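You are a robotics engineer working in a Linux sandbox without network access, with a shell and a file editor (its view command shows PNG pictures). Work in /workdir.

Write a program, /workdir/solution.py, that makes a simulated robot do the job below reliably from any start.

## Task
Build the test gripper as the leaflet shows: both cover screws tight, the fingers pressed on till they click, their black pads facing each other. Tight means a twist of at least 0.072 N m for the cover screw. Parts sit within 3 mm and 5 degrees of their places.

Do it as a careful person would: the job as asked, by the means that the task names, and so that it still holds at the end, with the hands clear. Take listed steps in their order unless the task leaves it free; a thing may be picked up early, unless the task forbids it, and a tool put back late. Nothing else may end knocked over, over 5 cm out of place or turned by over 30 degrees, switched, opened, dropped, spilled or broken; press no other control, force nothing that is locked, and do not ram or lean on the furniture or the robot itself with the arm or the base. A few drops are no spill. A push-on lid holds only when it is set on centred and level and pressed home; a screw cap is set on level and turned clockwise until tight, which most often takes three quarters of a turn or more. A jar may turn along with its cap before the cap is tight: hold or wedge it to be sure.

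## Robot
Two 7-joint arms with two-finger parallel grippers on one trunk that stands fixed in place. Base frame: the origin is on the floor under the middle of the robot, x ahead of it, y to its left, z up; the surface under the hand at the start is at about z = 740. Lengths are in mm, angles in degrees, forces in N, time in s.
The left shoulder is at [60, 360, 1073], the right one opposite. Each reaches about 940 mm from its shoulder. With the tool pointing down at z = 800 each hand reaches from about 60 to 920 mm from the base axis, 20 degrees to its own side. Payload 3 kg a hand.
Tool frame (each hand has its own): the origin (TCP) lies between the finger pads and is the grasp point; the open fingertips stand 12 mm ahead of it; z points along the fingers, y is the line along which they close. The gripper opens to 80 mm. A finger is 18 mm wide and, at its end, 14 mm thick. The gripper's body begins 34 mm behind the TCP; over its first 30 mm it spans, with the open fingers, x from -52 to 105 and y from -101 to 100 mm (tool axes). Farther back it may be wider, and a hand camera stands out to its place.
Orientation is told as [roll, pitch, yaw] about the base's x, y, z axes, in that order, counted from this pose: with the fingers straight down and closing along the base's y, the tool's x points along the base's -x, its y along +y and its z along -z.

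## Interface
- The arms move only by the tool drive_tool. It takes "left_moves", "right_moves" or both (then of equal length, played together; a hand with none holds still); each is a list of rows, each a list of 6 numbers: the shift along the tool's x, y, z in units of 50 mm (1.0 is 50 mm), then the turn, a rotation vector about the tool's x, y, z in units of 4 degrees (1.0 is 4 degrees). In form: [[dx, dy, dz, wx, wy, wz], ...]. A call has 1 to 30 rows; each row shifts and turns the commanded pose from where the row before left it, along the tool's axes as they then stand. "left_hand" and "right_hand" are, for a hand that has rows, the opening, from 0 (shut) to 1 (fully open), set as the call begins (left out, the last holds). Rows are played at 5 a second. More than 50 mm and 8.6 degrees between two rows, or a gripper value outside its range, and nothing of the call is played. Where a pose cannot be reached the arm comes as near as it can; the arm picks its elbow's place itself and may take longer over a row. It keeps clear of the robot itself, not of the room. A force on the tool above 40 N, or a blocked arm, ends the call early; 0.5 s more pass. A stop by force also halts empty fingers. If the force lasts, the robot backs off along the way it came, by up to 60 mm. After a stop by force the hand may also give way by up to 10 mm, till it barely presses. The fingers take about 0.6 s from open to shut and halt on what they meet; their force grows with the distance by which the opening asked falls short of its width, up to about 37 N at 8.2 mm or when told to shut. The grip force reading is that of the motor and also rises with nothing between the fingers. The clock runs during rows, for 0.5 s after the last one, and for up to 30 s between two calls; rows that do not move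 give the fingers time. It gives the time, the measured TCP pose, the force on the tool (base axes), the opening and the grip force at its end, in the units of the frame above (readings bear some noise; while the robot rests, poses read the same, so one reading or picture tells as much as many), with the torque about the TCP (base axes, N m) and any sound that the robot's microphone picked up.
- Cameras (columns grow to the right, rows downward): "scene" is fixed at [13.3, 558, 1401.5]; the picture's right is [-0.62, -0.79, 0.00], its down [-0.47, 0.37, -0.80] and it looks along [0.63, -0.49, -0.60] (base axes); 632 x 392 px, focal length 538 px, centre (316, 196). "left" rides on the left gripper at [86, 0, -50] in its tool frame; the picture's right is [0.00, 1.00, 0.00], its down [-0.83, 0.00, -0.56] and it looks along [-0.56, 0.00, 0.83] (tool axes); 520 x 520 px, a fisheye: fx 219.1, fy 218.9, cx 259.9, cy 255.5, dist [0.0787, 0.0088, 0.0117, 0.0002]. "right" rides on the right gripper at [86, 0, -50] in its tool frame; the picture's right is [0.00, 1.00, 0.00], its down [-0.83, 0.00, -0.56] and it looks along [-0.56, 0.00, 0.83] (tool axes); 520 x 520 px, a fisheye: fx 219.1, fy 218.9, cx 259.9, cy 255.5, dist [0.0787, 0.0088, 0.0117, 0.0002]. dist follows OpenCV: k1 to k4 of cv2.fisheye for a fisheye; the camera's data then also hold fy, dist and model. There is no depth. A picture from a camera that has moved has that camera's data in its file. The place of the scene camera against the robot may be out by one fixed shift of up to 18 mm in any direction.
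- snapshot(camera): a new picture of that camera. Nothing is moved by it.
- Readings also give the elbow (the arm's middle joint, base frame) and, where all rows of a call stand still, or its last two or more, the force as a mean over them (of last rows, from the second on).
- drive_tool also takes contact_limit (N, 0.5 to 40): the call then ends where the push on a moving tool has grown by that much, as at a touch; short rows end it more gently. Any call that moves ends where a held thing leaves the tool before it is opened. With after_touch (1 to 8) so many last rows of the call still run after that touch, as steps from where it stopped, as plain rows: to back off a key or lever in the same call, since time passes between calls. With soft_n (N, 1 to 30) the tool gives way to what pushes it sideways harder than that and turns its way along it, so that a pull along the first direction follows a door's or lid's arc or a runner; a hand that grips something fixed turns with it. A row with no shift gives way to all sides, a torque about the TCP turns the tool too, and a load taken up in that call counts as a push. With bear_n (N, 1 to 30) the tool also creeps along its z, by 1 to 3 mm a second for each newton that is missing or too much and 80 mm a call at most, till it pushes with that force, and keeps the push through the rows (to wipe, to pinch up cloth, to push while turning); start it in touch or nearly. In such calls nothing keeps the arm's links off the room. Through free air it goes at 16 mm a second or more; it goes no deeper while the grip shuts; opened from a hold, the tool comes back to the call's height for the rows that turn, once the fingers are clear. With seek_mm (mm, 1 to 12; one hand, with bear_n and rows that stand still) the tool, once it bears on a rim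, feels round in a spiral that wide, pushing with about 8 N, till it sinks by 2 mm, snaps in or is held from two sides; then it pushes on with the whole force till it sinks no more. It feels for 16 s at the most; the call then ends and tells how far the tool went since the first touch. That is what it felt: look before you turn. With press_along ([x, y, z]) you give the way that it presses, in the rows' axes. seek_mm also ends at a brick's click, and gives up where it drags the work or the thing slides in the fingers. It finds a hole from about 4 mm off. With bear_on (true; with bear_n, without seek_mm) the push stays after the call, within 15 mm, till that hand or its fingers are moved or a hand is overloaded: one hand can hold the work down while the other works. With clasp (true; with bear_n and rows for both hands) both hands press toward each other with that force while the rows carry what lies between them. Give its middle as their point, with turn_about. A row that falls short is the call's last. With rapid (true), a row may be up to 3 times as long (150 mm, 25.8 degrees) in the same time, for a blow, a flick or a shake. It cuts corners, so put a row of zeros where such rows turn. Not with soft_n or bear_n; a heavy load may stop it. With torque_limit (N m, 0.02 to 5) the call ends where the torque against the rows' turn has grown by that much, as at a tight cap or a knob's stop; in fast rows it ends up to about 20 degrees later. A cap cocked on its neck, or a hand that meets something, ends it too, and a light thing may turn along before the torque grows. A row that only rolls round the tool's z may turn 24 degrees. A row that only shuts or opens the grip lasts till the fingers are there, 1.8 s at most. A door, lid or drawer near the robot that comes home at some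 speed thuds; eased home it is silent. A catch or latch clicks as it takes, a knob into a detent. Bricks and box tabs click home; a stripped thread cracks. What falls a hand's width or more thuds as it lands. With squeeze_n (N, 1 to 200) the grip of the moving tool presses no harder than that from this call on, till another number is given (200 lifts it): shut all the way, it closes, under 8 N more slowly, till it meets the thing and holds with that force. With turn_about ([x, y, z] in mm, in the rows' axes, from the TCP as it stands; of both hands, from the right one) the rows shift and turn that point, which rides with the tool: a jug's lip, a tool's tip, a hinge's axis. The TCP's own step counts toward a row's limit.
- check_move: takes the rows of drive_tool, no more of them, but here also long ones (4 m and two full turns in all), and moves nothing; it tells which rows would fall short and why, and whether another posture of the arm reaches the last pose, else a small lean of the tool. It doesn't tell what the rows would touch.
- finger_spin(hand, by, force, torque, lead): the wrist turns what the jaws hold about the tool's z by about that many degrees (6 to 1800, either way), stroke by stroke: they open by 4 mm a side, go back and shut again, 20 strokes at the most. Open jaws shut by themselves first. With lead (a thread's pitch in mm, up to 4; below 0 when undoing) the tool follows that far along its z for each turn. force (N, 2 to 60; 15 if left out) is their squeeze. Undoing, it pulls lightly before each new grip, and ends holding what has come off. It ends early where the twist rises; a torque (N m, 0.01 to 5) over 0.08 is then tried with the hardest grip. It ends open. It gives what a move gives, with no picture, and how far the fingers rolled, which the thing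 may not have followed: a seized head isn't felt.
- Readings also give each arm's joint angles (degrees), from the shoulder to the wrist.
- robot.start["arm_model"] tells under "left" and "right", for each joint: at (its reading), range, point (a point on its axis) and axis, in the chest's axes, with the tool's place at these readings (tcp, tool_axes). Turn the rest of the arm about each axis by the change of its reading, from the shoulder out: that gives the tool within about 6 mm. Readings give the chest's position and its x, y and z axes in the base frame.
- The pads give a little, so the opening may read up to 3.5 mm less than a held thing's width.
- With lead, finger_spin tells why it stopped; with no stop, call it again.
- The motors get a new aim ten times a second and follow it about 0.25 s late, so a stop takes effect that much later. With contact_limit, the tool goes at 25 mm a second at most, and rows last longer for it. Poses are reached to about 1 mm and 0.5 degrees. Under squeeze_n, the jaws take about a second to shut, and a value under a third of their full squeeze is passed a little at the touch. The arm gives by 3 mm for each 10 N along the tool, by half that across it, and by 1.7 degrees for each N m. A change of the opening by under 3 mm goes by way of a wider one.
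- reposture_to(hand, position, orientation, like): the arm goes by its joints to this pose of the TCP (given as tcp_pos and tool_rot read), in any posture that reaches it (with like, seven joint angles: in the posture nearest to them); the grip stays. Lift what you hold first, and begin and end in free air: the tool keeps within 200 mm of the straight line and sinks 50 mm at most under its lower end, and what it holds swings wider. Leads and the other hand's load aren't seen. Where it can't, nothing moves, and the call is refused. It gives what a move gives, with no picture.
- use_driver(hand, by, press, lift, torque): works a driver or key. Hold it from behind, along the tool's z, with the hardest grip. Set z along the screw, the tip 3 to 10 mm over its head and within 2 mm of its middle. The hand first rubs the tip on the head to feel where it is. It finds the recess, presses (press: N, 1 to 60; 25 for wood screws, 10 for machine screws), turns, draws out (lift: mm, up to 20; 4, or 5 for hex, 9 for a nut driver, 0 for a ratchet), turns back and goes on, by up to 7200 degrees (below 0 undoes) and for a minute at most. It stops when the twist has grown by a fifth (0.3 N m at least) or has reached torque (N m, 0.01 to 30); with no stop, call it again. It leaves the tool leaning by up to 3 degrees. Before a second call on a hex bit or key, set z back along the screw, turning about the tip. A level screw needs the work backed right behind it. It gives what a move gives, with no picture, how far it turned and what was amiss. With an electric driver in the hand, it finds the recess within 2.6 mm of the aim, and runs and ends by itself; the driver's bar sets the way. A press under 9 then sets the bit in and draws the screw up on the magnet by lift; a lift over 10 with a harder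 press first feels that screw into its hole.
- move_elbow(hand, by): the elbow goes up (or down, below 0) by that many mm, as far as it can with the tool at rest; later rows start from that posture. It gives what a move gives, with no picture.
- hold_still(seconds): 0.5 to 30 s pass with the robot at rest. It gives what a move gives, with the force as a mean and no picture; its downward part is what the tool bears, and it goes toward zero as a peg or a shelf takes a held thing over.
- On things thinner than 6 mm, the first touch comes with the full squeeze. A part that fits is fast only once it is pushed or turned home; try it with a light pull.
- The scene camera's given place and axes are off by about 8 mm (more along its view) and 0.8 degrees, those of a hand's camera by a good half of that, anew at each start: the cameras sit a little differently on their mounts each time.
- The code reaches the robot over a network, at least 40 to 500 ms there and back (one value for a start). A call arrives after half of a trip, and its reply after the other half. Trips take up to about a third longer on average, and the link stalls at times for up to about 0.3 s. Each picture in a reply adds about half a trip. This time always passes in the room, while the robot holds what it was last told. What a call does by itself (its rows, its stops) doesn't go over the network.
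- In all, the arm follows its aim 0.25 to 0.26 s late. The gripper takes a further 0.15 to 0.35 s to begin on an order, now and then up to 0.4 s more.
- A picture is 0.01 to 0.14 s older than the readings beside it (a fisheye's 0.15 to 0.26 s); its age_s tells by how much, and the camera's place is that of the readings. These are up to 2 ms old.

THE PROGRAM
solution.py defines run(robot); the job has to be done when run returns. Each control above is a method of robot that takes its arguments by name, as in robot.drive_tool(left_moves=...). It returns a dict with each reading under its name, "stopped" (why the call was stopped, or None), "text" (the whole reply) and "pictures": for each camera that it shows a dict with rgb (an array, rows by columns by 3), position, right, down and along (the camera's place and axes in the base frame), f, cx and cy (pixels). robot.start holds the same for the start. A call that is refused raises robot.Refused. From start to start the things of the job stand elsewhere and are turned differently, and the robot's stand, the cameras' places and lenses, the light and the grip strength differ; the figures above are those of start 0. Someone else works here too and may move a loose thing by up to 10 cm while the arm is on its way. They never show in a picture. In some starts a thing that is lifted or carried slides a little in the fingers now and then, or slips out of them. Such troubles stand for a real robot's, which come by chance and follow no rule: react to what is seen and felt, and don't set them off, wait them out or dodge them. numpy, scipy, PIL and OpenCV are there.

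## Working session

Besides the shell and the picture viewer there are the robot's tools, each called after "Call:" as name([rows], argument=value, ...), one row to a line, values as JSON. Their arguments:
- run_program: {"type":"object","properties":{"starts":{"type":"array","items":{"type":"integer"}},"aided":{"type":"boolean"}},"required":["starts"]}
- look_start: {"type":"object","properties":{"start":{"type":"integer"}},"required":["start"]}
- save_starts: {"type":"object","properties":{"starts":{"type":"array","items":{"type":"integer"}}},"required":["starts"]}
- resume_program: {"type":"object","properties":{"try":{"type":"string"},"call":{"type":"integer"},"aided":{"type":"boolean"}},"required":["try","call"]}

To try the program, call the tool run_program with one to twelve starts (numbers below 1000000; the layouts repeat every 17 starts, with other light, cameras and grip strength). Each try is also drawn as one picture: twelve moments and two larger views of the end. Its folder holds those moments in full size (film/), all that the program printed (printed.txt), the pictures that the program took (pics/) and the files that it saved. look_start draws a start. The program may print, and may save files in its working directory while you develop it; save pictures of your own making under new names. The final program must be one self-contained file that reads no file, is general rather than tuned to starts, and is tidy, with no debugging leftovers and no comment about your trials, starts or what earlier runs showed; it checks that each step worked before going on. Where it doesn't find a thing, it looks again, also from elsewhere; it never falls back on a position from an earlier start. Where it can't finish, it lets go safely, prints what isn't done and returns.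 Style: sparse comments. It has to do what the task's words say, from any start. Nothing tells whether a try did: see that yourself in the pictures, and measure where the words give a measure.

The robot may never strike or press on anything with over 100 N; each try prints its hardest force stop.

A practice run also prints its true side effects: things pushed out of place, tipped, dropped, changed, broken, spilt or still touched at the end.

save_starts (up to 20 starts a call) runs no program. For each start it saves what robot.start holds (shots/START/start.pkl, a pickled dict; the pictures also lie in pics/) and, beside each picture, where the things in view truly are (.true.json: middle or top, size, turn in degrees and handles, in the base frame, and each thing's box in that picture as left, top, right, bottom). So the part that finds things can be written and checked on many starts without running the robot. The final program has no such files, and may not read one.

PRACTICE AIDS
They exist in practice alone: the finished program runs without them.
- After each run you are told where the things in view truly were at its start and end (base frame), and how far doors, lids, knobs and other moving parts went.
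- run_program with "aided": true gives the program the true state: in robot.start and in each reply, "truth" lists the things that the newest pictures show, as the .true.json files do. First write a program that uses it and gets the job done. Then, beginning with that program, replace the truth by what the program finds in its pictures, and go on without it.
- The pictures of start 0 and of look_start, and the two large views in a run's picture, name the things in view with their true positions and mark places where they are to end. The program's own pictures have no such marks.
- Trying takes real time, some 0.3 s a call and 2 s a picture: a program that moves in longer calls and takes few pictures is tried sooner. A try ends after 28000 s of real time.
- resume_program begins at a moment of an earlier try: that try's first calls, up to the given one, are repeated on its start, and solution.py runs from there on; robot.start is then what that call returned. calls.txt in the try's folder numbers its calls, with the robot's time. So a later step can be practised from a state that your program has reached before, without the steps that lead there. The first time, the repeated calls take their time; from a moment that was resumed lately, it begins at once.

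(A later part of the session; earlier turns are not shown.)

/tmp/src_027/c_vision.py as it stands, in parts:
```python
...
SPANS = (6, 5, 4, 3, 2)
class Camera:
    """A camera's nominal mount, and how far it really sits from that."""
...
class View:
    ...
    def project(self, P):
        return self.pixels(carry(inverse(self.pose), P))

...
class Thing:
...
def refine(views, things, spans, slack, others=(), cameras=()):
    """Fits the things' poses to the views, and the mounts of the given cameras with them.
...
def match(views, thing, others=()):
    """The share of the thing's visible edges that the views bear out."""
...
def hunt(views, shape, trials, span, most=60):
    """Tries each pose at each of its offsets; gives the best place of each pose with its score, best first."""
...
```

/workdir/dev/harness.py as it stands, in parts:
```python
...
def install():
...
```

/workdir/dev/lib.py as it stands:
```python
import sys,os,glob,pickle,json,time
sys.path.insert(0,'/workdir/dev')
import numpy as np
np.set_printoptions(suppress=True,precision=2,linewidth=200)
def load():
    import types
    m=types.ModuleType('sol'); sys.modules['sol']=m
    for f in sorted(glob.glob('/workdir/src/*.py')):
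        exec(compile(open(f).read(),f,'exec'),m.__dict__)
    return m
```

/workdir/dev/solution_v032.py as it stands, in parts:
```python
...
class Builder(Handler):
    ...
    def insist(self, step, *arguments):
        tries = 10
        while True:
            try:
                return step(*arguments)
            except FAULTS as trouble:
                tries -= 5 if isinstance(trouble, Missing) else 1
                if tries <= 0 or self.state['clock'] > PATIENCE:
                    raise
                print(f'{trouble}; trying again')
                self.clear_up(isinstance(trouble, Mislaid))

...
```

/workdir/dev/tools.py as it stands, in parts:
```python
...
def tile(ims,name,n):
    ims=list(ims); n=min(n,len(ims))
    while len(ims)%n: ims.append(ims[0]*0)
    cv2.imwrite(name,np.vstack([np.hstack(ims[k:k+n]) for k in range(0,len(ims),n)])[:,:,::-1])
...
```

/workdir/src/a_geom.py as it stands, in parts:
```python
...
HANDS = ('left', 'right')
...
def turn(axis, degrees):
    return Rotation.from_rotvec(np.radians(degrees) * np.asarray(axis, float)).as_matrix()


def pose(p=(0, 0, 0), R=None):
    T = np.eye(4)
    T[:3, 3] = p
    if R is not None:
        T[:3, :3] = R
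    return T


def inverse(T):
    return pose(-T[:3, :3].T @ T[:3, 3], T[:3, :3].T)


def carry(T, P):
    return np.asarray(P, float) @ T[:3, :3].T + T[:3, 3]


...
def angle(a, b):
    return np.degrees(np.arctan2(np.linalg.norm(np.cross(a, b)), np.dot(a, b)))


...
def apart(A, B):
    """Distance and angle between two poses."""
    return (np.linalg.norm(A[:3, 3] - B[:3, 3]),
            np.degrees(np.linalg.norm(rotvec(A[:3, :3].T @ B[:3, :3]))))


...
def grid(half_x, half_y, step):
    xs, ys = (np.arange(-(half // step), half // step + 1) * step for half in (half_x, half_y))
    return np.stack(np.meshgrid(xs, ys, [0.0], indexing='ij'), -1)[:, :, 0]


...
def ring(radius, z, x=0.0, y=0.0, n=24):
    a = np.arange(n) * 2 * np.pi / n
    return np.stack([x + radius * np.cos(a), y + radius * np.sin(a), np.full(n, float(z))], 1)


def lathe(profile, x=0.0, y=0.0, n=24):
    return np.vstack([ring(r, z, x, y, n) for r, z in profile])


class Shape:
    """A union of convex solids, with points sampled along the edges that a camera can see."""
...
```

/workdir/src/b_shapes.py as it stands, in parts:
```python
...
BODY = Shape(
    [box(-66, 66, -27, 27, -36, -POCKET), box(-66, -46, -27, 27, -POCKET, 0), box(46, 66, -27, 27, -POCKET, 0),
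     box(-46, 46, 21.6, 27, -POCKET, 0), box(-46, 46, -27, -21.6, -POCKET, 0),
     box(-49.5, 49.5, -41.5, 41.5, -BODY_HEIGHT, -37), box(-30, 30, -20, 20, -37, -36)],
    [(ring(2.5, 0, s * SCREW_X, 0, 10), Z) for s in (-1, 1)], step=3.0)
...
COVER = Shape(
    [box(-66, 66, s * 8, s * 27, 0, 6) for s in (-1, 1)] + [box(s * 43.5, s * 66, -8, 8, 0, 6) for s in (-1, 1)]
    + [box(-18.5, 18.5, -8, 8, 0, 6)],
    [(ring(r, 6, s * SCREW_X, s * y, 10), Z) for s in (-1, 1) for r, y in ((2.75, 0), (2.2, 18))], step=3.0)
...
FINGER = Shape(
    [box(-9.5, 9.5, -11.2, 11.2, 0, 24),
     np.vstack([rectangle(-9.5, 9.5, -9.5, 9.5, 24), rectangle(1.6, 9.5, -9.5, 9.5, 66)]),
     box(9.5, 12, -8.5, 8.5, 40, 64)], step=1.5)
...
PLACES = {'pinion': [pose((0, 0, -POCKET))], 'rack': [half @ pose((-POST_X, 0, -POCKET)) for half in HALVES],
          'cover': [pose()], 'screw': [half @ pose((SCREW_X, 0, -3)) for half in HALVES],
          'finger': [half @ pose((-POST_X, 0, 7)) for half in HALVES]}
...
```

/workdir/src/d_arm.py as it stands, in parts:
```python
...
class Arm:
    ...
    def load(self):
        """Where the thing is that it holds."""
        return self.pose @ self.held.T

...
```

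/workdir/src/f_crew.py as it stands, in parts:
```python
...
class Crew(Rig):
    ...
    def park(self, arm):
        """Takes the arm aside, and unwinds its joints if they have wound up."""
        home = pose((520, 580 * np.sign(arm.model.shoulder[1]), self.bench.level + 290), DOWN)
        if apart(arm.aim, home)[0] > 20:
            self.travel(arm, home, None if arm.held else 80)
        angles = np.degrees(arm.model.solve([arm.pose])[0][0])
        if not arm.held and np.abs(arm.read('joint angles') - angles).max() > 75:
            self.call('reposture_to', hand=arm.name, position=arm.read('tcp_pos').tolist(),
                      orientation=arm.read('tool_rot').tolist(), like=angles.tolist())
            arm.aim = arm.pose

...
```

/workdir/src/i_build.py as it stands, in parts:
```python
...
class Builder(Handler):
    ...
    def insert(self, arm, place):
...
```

View /tmp/s.png

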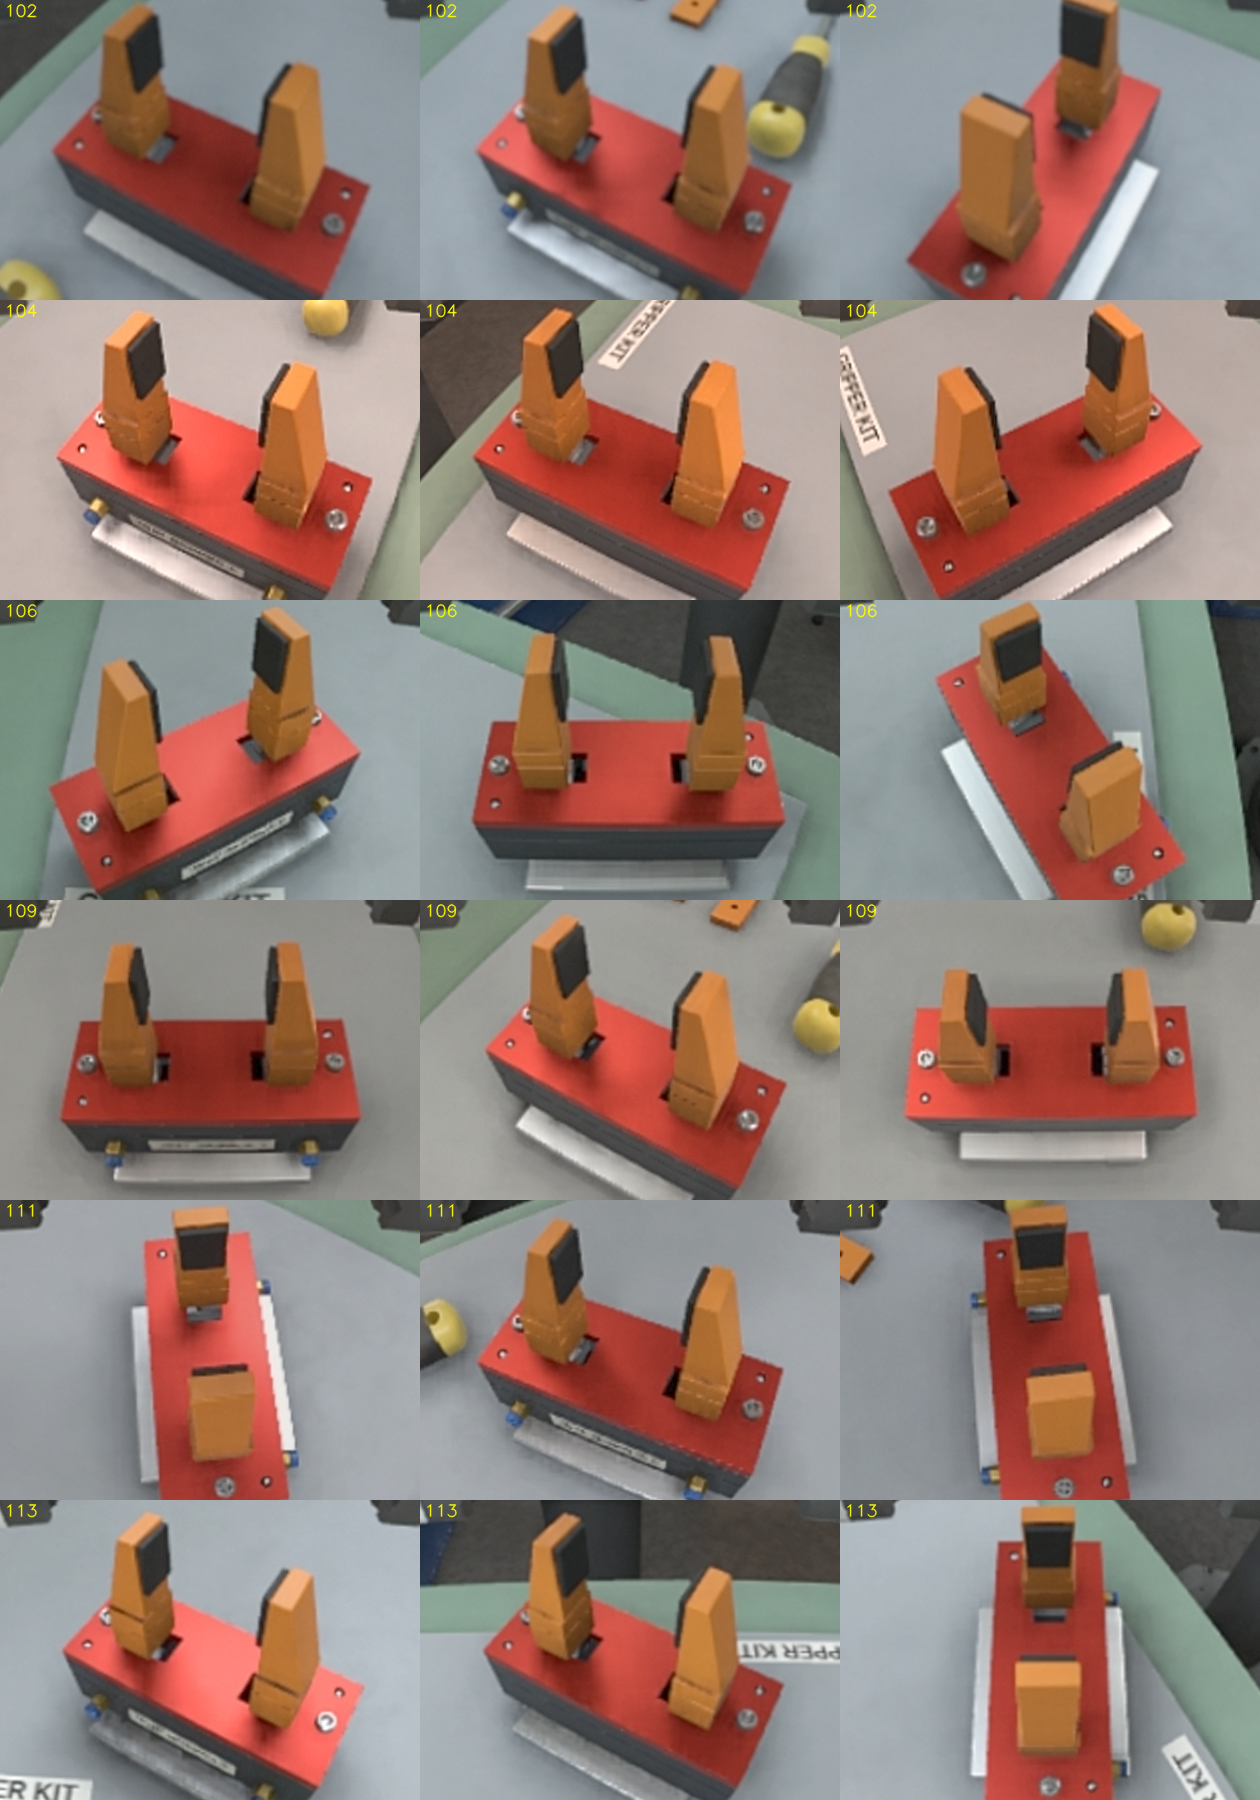

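```bash
cd /workdir/dev; cat > verify.py <<'E'
"""verify.py RUN:x,y,yaw ...  Measures the finished work in a try's last close pictures."""
from tools import *
def views_of(run,W,n=9):
    out=[]; cams={}
    for f in sorted(glob.glob(run+'/pics/*_*t.png'),key=lambda f:int(os.path.basename(f).split('_')[0]))[::-1]:
        j=json.load(open(f[:-3]+'json')); name=f[:-4].split('_')[-1]; d=W[:3,3]-j['position']
        if not 150<np.linalg.norm(d)<260 or angle(d,np.array(j['along']))>12: continue
        j['rgb']=cv2.imread(f)[:,:,::-1].copy()
        R=Rotation.from_matrix(np.stack([j[k] for k in('right','down','along')],1)).as_matrix()
        v=View(j,cams.setdefault(name,Camera('x'+name,np.eye(4))),{h:pose((0,0,-5000)) for h in HANDS},dict(left=80,right=80)); v.told=pose(j['position'],R); out.append(v)
        if len(out)==n: break
    return out
HEAD=Shape([lathe([(4.5,14),(4.5,16.5),(3.5,18)],n=16)],[(ring(2.1,18,n=12),Z)],step=1.)
ims=[]
for arg in sys.argv[1:]:
    run,p=arg.split(':'); x,y,yaw=map(float,p.split(',')); run=glob.glob('/workdir/runs/*_start'+run)[-1]; W=pose((x,y,796),turn(Z,yaw)); vs=views_of(run,W,3)
    cam=vs[0].camera; fingers=[Thing('finger',FINGER,W@T) for T in PLACES['finger']]; cover=Thing('cover',COVER,W); body=Thing('body',BODY,W)
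    offs=(grid(9,9,1.5)[:,:,None]+np.arange(-12,13,3)[:,None]*Z).reshape(-1,3); sc=[]
    for o in [0]:
        best=np.zeros(3)
        ts=[hunt([v],COVER,[(W,offs@v.told[:3,:3].T)],2,200)[0][1] for v in vs]
        cam.error[:3]=np.median([(W-T)[:3,3]@v.told[:3,:3] for T,v in zip(ts,vs)],0)
    things=[cover,body]+fingers
    for _ in range(2): refine(vs,things,SPANS,[(.5,.5,.1,.05,.05,.5)]*2+[(3,1,1,1,1,1)]*2,things,[cam])
    text=[]; F=cover.T
    for T in PLACES['screw']:
        zs=np.arange(-7,1.1,.25); m=[match(vs,Thing('screw',HEAD,F@T@pose((0,0,z))),fingers) for z in zs]
        text.append('head gap %.1f (m %.2f; undriven %.2f)'%(5+zs[np.argmax(m)],max(m),m[28]))
    for f,T in zip(fingers,PLACES['finger']): text.append('finger %s %.1f deg'%((inverse(F@T)@f.T)[:3,3].round(1),apart(F@T,f.T)[1]))
    print(run[14:],'|',' | '.join(text))
    for v in vs:
        c=v.project(carry(W,(0,0,20))); s=1.5; m=cv2.warpAffine(v.rgb,np.array([[s,0,160-s*c[0]],[0,s,120-s*c[1]]]),(320,240),flags=cv2.INTER_CUBIC)
        m=np.ascontiguousarray((255*(m/255.)**0.75).astype(np.uint8)[::-1,::-1]); cv2.putText(m,run.split('start')[1],(4,16),0,.55,(255,255,0),1,cv2.LINE_AA); ims.append(m)
tile([m for k,m in enumerate(ims) if k%3!=2],'/tmp/s.png',4)
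E
export OMP_NUM_THREADS=1; python verify.py 102:522,-24,180 104:474,-66,2 106:611,108,-60 109:494,-60,0 111:513,-57,36 113:512,61,-120; grep -h -B1 -A3 "use_dri" ../runs/028_start20/log.txt | cut -c1-260 | head -40
```

```text
032_start102 | head gap 2.0 (m 0.56; undriven 0.32) | head gap 1.0 (m 0.44; undriven 0.24) | finger [-0.5 -0.1 -0.1] 0.3 deg | finger [-1.3 -0.3 -0.3] 1.1 deg
032_start104 | head gap 0.8 (m 0.72; undriven 0.34) | head gap 2.0 (m 0.56; undriven 0.32) | finger [-0.5 -0.5 -0.2] 0.5 deg | finger [ 0.4 -0.8 -0.3] 0.3 deg
032_start106 | head gap 0.2 (m 0.61; undriven 0.25) | head gap 1.5 (m 0.66; undriven 0.42) | finger [-0.6  0.5 -0. ] 1.5 deg | finger [-0.6 -0.  -0.1] 0.8 deg
032_start109 | head gap 1.2 (m 0.65; undriven 0.42) | head gap 2.2 (m 0.64; undriven 0.38) | finger [ 0.   0.7 -0.4] 0.7 deg | finger [ 0.1 -0.5 -0.5] 0.5 deg
032_start111 | head gap 1.2 (m 0.63; undriven 0.40) | head gap 1.2 (m 0.66; undriven 0.53) | finger [-0.8 -0.5  0. ] 0.7 deg | finger [-0.5 -0.2 -0.1] 0.3 deg
032_start113 | head gap 0.2 (m 0.62; undriven 0.39) | head gap 2.0 (m 0.64; undriven 0.40) | finger [-0.1  0.2 -0. ] 1.4 deg | finger [-0.3 -0.4 -0.2] 1.7 deg
```

```bash
cd /workdir; cat > solution.py <<'E'
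import sys
sys.path.insert(0,'/workdir/dev')
import harness
def run(robot): harness.run(robot,secs=3300,troubles=8,drop=('pinion','rack','cover','screw','finger','screwdriver'),drive=False)
E
cp solution.py dev/stub_drop.py; cd dev; python -c "import harness; harness.install(); print('ok')"
```

```text
ok
```

Call:
run_program(starts=[57,59,61,63,65,66], aided=true)

```text
start 57: the program ran to its end; ended at 1109 s after 722 calls; force stops 0; side effects: none; picture: runs/033_start57/film.png
truly, at the start (base frame, mm): gripper body middle [692.0, -37.0, 776.0], turned -88.0 degrees; pinion middle [495.0, 58.0, 755.0], turned -28.0 degrees; red cover middle [750.0, -234.0, 761.0], turned -88.0 degrees; jaw rack middle [579.0, 96.0, 767.0], turned -112.0 degrees; jaw rack middle [842.0, -94.0, 759.0], turned 59.0 degrees; gripper finger middle [578.0, -55.0, 783.0], turned 129.0 degrees; cover screw middle [783.0, -58.0, 759.0], turned -137.0 degrees; gripper finger middle [793.0, 201.0, 783.0], turned 64.0 degrees; kit screwdriver middle [579.0, -211.0, 765.0], turned -88.0 degrees; gripper kit board middle [647.0, -38.0, 749.0], turned -88.0 degrees
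truly, at the end (base frame, mm): gripper body middle [665.0, 4.0, 776.0], turned -30.0 degrees; red cover middle [665.0, 4.0, 799.0], turned -30.0 degrees; jaw rack middle [652.0, 11.0, 801.0], turned -30.0 degrees; jaw rack middle [677.0, -3.0, 801.0], turned 149.0 degrees; gripper finger middle [578.0, -55.0, 783.0], turned 129.0 degrees; cover screw middle [706.0, -16.0, 807.0], turned -132.0 degrees; gripper finger middle [793.0, 201.0, 783.0], turned 64.0 degrees; cover screw middle [616.0, 33.0, 802.0], turned -65.0 degrees; gripper kit board middle [647.0, -38.0, 749.0], turned -88.0 degrees; kit screwdriver middle [579.0, -211.0, 765.0], turned -88.0 degrees
ABORTED by watchdog

start 59: the program ran to its end; ended at 1689 s after 964 calls; force stops 0; side effects: none; picture: runs/033_start59/film.png
truly, at the start (base frame, mm): gripper body middle [534.0, -10.0, 776.0], turned -90.0 degrees; pinion middle [443.0, -85.0, 755.0], turned -120.0 degrees; red cover middle [640.0, -280.0, 761.0], turned -90.0 degrees; jaw rack middle [696.0, 186.0, 767.0], turned -45.0 degrees; jaw rack middle [543.0, 117.0, 767.0], turned 160.0 degrees; gripper finger middle [369.0, 121.0, 773.0], turned 28.0 degrees; cover screw middle [731.0, -175.0, 749.0], turned -35.0 degrees; gripper finger middle [395.0, 64.0, 783.0], turned 37.0 degrees; cover screw middle [668.0, -84.0, 759.0], turned 89.0 degrees; leaflet middle [887.0, 10.0, 873.0], turned -82.0 degrees; kit screwdriver middle [470.0, -250.0, 765.0], turned -90.0 degrees; gripper kit board middle [545.0, -80.0, 749.0], turned -90.0 degrees
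truly, at the end (base frame, mm): gripper body middle [545.0, -4.0, 776.0], turned -179.0 degrees; red cover middle [544.0, -4.0, 799.0], turned -179.0 degrees; jaw rack middle [530.0, -5.0, 801.0], turned 0.0 degrees; jaw rack middle [561.0, -4.0, 801.0], turned -180.0 degrees; gripper finger middle [369.0, 121.0, 773.0], turned 28.0 degrees; cover screw middle [488.0, -5.0, 802.0], turned -37.0 degrees; gripper finger middle [395.0, 64.0, 783.0], turned 37.0 degrees; gripper kit board middle [545.0, -80.0, 749.0], turned -90.0 degrees; kit screwdriver middle [470.0, -250.0, 765.0], turned -90.0 degrees
ABORTED by watchdog

start 61: the program ran to its end; ended at 1384 s after 542 calls; force stops 0; side effects: none; picture: runs/033_start61/film.png
truly, at the start (base frame, mm): gripper body middle [797.0, -43.0, 776.0], turned 124.0 degrees; pinion middle [836.0, 66.0, 745.0], turned -159.0 degrees; red cover middle [740.0, -230.0, 761.0], turned -90.0 degrees; jaw rack middle [690.0, 240.0, 767.0], turned 12.0 degrees; jaw rack middle [606.0, 59.0, 767.0], turned 141.0 degrees; gripper finger middle [519.0, 164.0, 783.0], turned 125.0 degrees; cover screw middle [704.0, -48.0, 759.0], turned -18.0 degrees; gripper finger middle [753.0, 265.0, 783.0], turned 19.0 degrees; cover screw middle [674.0, 96.0, 759.0], turned 93.0 degrees; kit screwdriver middle [570.0, -200.0, 765.0], turned -90.0 degrees; gripper kit board middle [645.0, -30.0, 749.0], turned -90.0 degrees
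truly, at the end (base frame, mm): gripper body middle [748.0, -37.0, 776.0], turned 146.0 degrees; pinion middle [772.0, -41.0, 789.0], turned -104.0 degrees; red cover middle [740.0, -230.0, 761.0], turned -90.0 degrees; jaw rack middle [690.0, 240.0, 767.0], turned 12.0 degrees; jaw rack middle [608.0, 61.0, 767.0], turned 149.0 degrees; gripper finger middle [519.0, 164.0, 783.0], turned 125.0 degrees; cover screw middle [505.0, 33.0, 759.0], turned 27.0 degrees; gripper finger middle [753.0, 265.0, 783.0], turned 19.0 degrees; cover screw middle [674.0, 96.0, 759.0], turned 93.0 degrees; gripper kit board middle [645.0, -30.0, 749.0], turned -90.0 degrees; leaflet middle [1006.0, -57.0, 873.0], turned -85.0 degrees; kit screwdriver middle [570.0, -200.0, 765.0], turned -90.0 degrees
Gave up at step 2 there is no way to take hold of the pinion
ABORTED by watchdog

start 63: the program ran to its end; ended at 1256 s after 719 calls; force stops 0; side effects: none; picture: runs/033_start63/film.png
truly, at the start (base frame, mm): gripper body middle [460.0, -13.0, 776.0], turned -168.0 degrees; pinion middle [461.0, 123.0, 755.0], turned -35.0 degrees; red cover middle [674.0, -249.0, 761.0], turned -91.0 degrees; jaw rack middle [652.0, 288.0, 762.0], turned -96.0 degrees; jaw rack middle [448.0, 211.0, 767.0], turned -60.0 degrees; gripper finger middle [736.0, 187.0, 783.0], turned 9.0 degrees; cover screw middle [667.0, -148.0, 759.0], turned -42.0 degrees; gripper finger middle [591.0, 254.0, 783.0], turned -9.0 degrees; cover screw middle [563.0, -266.0, 759.0], turned -65.0 degrees; gripper kit board middle [583.0, -47.0, 749.0], turned -91.0 degrees; kit screwdriver middle [505.0, -215.0, 765.0], turned -91.0 degrees; leaflet middle [918.0, -120.0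, 873.0], turned -90.0 degrees
truly, at the end (base frame, mm): gripper body middle [541.0, 2.0, 776.0], turned -180.0 degrees; red cover middle [541.0, 2.0, 799.0], turned 180.0 degrees; jaw rack middle [557.0, 1.0, 801.0], turned 180.0 degrees; jaw rack middle [527.0, 2.0, 801.0], turned 1.0 degrees; gripper finger middle [736.0, 187.0, 783.0], turned 9.0 degrees; cover screw middle [544.0, 51.0, 753.0], turned -125.0 degrees; gripper finger middle [591.0, 254.0, 783.0], turned -9.0 degrees; cover screw middle [563.0, -266.0, 759.0], turned -65.0 degrees; gripper kit board middle [583.0, -47.0, 749.0], turned -91.0 degrees; kit screwdriver middle [505.0, -215.0, 765.0], turned -91.0 degrees
Gave up at step 8 the screw is not between the fingers as it should be
ABORTED by watchdog

start 65: the program ran to its end; ended at 2063 s after 1078 calls; force stops 1, the hardest at 40 N; side effects: none; picture: runs/033_start65/film.png
truly, at the start (base frame, mm): gripper body middle [754.0, -136.0, 774.0], turned 158.0 degrees; pinion middle [509.0, 244.0, 750.0], turned -146.0 degrees; red cover middle [690.0, -277.0, 761.0], turned -91.0 degrees; jaw rack middle [656.0, 160.0, 767.0], turned -17.0 degrees; jaw rack middle [468.0, 20.0, 767.0], turned 81.0 degrees; gripper finger middle [526.0, 54.0, 783.0], turned 115.0 degrees; gripper finger middle [541.0, 159.0, 783.0], turned 167.0 degrees; kit screwdriver middle [521.0, -246.0, 765.0], turned -91.0 degrees; gripper kit board middle [597.0, -76.0, 749.0], turned -91.0 degrees
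truly, at the end (base frame, mm): gripper body middle [626.0, 6.0, 776.0], turned -150.0 degrees; red cover middle [626.0, 6.0, 799.0], turned -150.0 degrees; jaw rack middle [638.0, 14.0, 801.0], turned -150.0 degrees; jaw rack middle [613.0, -1.0, 801.0], turned 29.0 degrees; gripper finger middle [526.0, 54.0, 783.0], turned 115.0 degrees; cover screw middle [675.0, -9.0, 769.0], turned -104.0 degrees; gripper finger middle [486.0, -62.0, 783.0], turned -147.0 degrees; cover screw middle [576.0, -22.0, 802.0], turned -2.0 degrees; gripper kit board middle [597.0, -76.0, 749.0], turned -91.0 degrees; kit screwdriver middle [521.0, -246.0, 765.0], turned -91.0 degrees
ABORTED by watchdog

start 66: the program ran to its end; ended at 1384 s after 631 calls; force stops 0; side effects: grip rack1 is still touched; picture: runs/033_start66/film.png
truly, at the start (base frame, mm): gripper body middle [791.0, -5.0, 776.0], turned -135.0 degrees; pinion middle [676.0, -206.0, 755.0], turned 168.0 degrees; red cover middle [785.0, -236.0, 761.0], turned -88.0 degrees; jaw rack middle [734.0, 125.0, 767.0], turned 5.0 degrees; jaw rack middle [584.0, 87.0, 767.0], turned 85.0 degrees; gripper finger middle [628.0, -11.0, 783.0], turned 64.0 degrees; gripper finger middle [645.0, 207.0, 783.0], turned -136.0 degrees; cover screw middle [626.0, -56.0, 759.0], turned -108.0 degrees; kit screwdriver middle [614.0, -211.0, 765.0], turned -88.0 degrees; gripper kit board middle [684.0, -39.0, 749.0], turned -88.0 degrees
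truly, at the end (base frame, mm): gripper body middle [719.0, -24.0, 776.0], turned -120.0 degrees; pinion middle [719.0, -25.0, 789.0], turned -179.0 degrees; red cover middle [785.0, -236.0, 761.0], turned -88.0 degrees; jaw rack middle [711.0, -40.0, 801.0], turned 60.0 degrees; jaw rack middle [714.0, -45.0, 840.0], turned 60.0 degrees; gripper finger middle [628.0, -11.0, 783.0], turned 64.0 degrees; cover screw middle [784.0, -149.0, 759.0], turned -139.0 degrees; gripper finger middle [645.0, 207.0, 783.0], turned -136.0 degrees; cover screw middle [626.0, -56.0, 759.0], turned -108.0 degrees; gripper kit board middle [684.0, -39.0, 749.0], turned -88.0 degrees; kit screwdriver middle [614.0, -211.0, 765.0], turned -88.0 degrees; leaflet middle [1065.0, -73.0, 873.0], turned -94.0 degrees
ABORTED by watchdog
```

```bash
cd /workdir; cp dev/solution_v032.py solution.py; for s in 57 59 61 63 65 66; do echo "#### $s"; grep -E "=====|INJECTED|PRINT" runs/033_start$s/log.txt | cut -c1-150 | sed 's/cpu.*//; s/; trying again//; s/  */ /g'; done
```

```text
#### 57
 0 0 ===== 0 look the kit over 
 26 32 ===== 1 stand the body ready 
 79 123 ===== 2 put the pinion in 
 100 153 INJECTED DROP pinion [665. 5. 820.] 6/9 gap 0.3
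 100 153 PRINT injected
 122 189 ===== 3 put the first rack in 
 145 218 INJECTED DROP rack [613. 53. 862.] 2/14 gap 0.1
 145 218 PRINT injected
 199 295 ===== 4 line it up 
 208 310 ===== 5 put the second rack in 
 231 348 PRINT drive_tool was refused: row 1 steps farther than a row can; nothing moved
 282 427 ===== 6 line it up 
 291 442 ===== 7 put the cover on 
 315 479 INJECTED DROP cover [665. 3. 840.] 8/11 gap 0.0
 315 479 PRINT injected
 368 564 ===== 8 put the first screw in 
 395 606 INJECTED DROP screw [664. 5. 859.] 2/10 gap 0.1
 395 606 PRINT injected
 454 708 ===== 9 put the second screw in 
 480 757 PRINT the screw is not between the fingers as it should be
 517 809 PRINT the screw is not between the fingers as it should be
 550 858 PRINT the screw is not between the fingers as it should be
 584 908 PRINT the screw is not between the fingers as it should be
 619 959 PRINT the screw is not between the fingers as it should be
 655 1009 PRINT the screw is not between the fingers as it should be
 686 1056 PRINT the screw is not between the fingers as it should be
 721 1108 PRINT the screw is not between the fingers as it should be
#### 59
 0 0 ===== 0 look the kit over 
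 26 32 ===== 1 stand the body ready 
 42 70 PRINT the right arm did not get there: stopped in row 16 (right hand): the held thing left the tool; the commanded pose is now the measured 
 112 183 ===== 2 put the pinion in 
 134 222 INJECTED DROP pinion [538. -3. 818.] 6/8 gap 0.0
 134 222 PRINT injected
 157 263 ===== 3 put the first rack in 
 181 302 INJECTED DROP rack [553. -1. 831.] 4/7 gap 0.1
 181 302 PRINT injected
 235 412 ===== 4 line it up 
 244 426 ===== 5 put the second rack in 
 273 473 INJECTED DROP rack [522. -2. 867.] 8/13 gap 0.0
 273 473 PRINT injected
 324 552 ===== 6 line it up 
 378 640 ===== 7 put the cover on 
 399 670 INJECTED DROP cover [538. -3. 852.] 9/14 gap 0.0
 399 670 PRINT injected
 517 887 ===== 8 put the first screw in 
 546 929 INJECTED DROP screw [511. 112. 856.] 0/7 gap 0.0
 546 929 PRINT injected
 603 1029 ===== 9 put the second screw in 
 634 1084 INJECTED DROP screw [406. 133. 828.] 16/18 gap 0.0
 634 1084 PRINT injected
 703 1221 PRINT the screw is not between the fingers as it should be
 741 1289 PRINT the screw is not between the fingers as it should be
 778 1356 PRINT the screw is not between the fingers as it should be
 811 1420 PRINT the screw is not between the fingers as it should be
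 846 1477 PRINT the screw is not between the fingers as it should be
 886 1548 PRINT the screw is not between the fingers as it should be
 923 1614 PRINT the screw is not between the fingers as it should be
 963 1688 PRINT the screw is not between the fingers as it should be
#### 61
 0 0 ===== 0 look the kit over 
 26 42 ===== 1 stand the body ready 
 75 153 ===== 2 put the pinion in 
 99 201 INJECTED DROP pinion [555. -17. 853.] 11/16 gap 0.0
 99 201 PRINT injected
 218 519 PRINT the screw is not where it was
 248 610 PRINT the screw is not where it was
 268 656 PRINT something is in the way of taking the pinion
 299 748 PRINT the screw is not where it was
 477 1180 PRINT there is no way to take hold of the pinion
 496 1240 PRINT something is in the way of taking the pinion
 512 1273 PRINT there is no way to take hold of the pinion
 527 1319 PRINT there is no way to take hold of the pinion
#### 63
 0 0 ===== 0 look the kit over 
 26 30 ===== 1 stand the body ready 
 76 125 ===== 2 put the pinion in 
 100 158 INJECTED DROP pinion [541. 2. 820.] 6/8 gap 0.2
 100 158 PRINT injected
 123 197 ===== 3 put the first rack in 
 147 231 INJECTED DROP rack [524. 2. 829.] 10/11 gap 0.1
 147 231 PRINT injected
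 169 299 ===== 4 line it up 
 200 350 ===== 5 put the second rack in 
 246 475 INJECTED DROP rack [558. 2. 832.] 14/16 gap 0.1
 246 475 PRINT injected
 301 583 ===== 6 line it up 
 310 596 ===== 7 put the cover on 
 330 629 INJECTED DROP cover [ 618. -146. 851.] 2/14 gap 0.0
 330 629 PRINT injected
 389 716 ===== 8 put the first screw in 
 419 762 INJECTED DROP screw [539. 61. 853.] 16/29 gap 0.1
 419 762 PRINT injected
 456 831 PRINT the screw is not between the fingers as it should be
 488 882 PRINT the screw is not between the fingers as it should be
 523 935 PRINT the screw is not between the fingers as it should be
 554 989 PRINT the screw is not between the fingers as it should be
 590 1047 PRINT the screw is not between the fingers as it should be
 623 1099 PRINT the screw is not between the fingers as it should be
 645 1135 PRINT there is no way to take hold of the screw
 682 1197 PRINT the screw is not between the fingers as it should be
#### 65
 0 0 ===== 0 look the kit over 
 26 35 ===== 1 stand the body ready 
 79 137 ===== 2 put the pinion in 
 105 180 INJECTED DROP pinion [506. -61. 835.] 19/23 gap 0.0
 105 180 PRINT injected
 219 407 ===== 3 put the first rack in 
 255 475 INJECTED DROP rack [494. -69. 847.] 6/10 gap 0.1
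 255 475 PRINT injected
 310 592 ===== 4 line it up 
 341 640 ===== 5 put the second rack in 
 368 688 INJECTED DROP rack [571. 61. 865.] 15/34 gap 0.0
 368 688 PRINT injected
 393 734 PRINT the rack is not where it was
 445 843 ===== 6 line it up 
 455 864 ===== 7 put the cover on 
 476 900 INJECTED DROP cover [ 599. -170. 852.] 2/12 gap 0.0
 476 900 PRINT injected
 528 993 ===== 8 put the first screw in 
 557 1038 INJECTED DROP screw [509. -84. 854.] 6/14 gap 0.0
 557 1038 PRINT injected
 642 1246 PRINT the screw is not between the fingers as it should be
 680 1310 PRINT the screw is not between the fingers as it should be
 716 1372 PRINT the screw is not between the fingers as it should be
 836 1583 PRINT the screw does not sit in its place
 862 1657 ===== 9 put the second screw in 
 978 1882 PRINT the screw is not between the fingers as it should be
1009 1940 PRINT the screw is not between the fingers as it should be
1042 2000 PRINT the screw is not between the fingers as it should be
1077 2062 PRINT the screw is not between the fingers as it should be
#### 66
 0 0 ===== 0 look the kit over 
 26 34 ===== 1 stand the body ready 
 48 78 PRINT the right arm did not get there: stopped in row 10 (right hand): the held thing left the tool; the commanded pose is now the measured 
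 116 202 ===== 2 put the pinion in 
 139 239 INJECTED DROP pinion [ 695. -130. 851.] 0/10 gap 0.0
 139 239 PRINT injected
 195 324 ===== 3 put the first rack in 
 218 362 INJECTED DROP rack [711. -38. 845.] 7/11 gap 0.0
 218 362 PRINT injected
 272 521 PRINT the rack does not go in
 324 645 PRINT the rack does not go in
 376 768 PRINT the rack does not go in
 427 891 PRINT the rack does not go in
 478 1013 PRINT the rack does not go in
 529 1133 PRINT the rack does not go in
 581 1257 PRINT the rack does not go in
 630 1383 PRINT the rack does not go in
```

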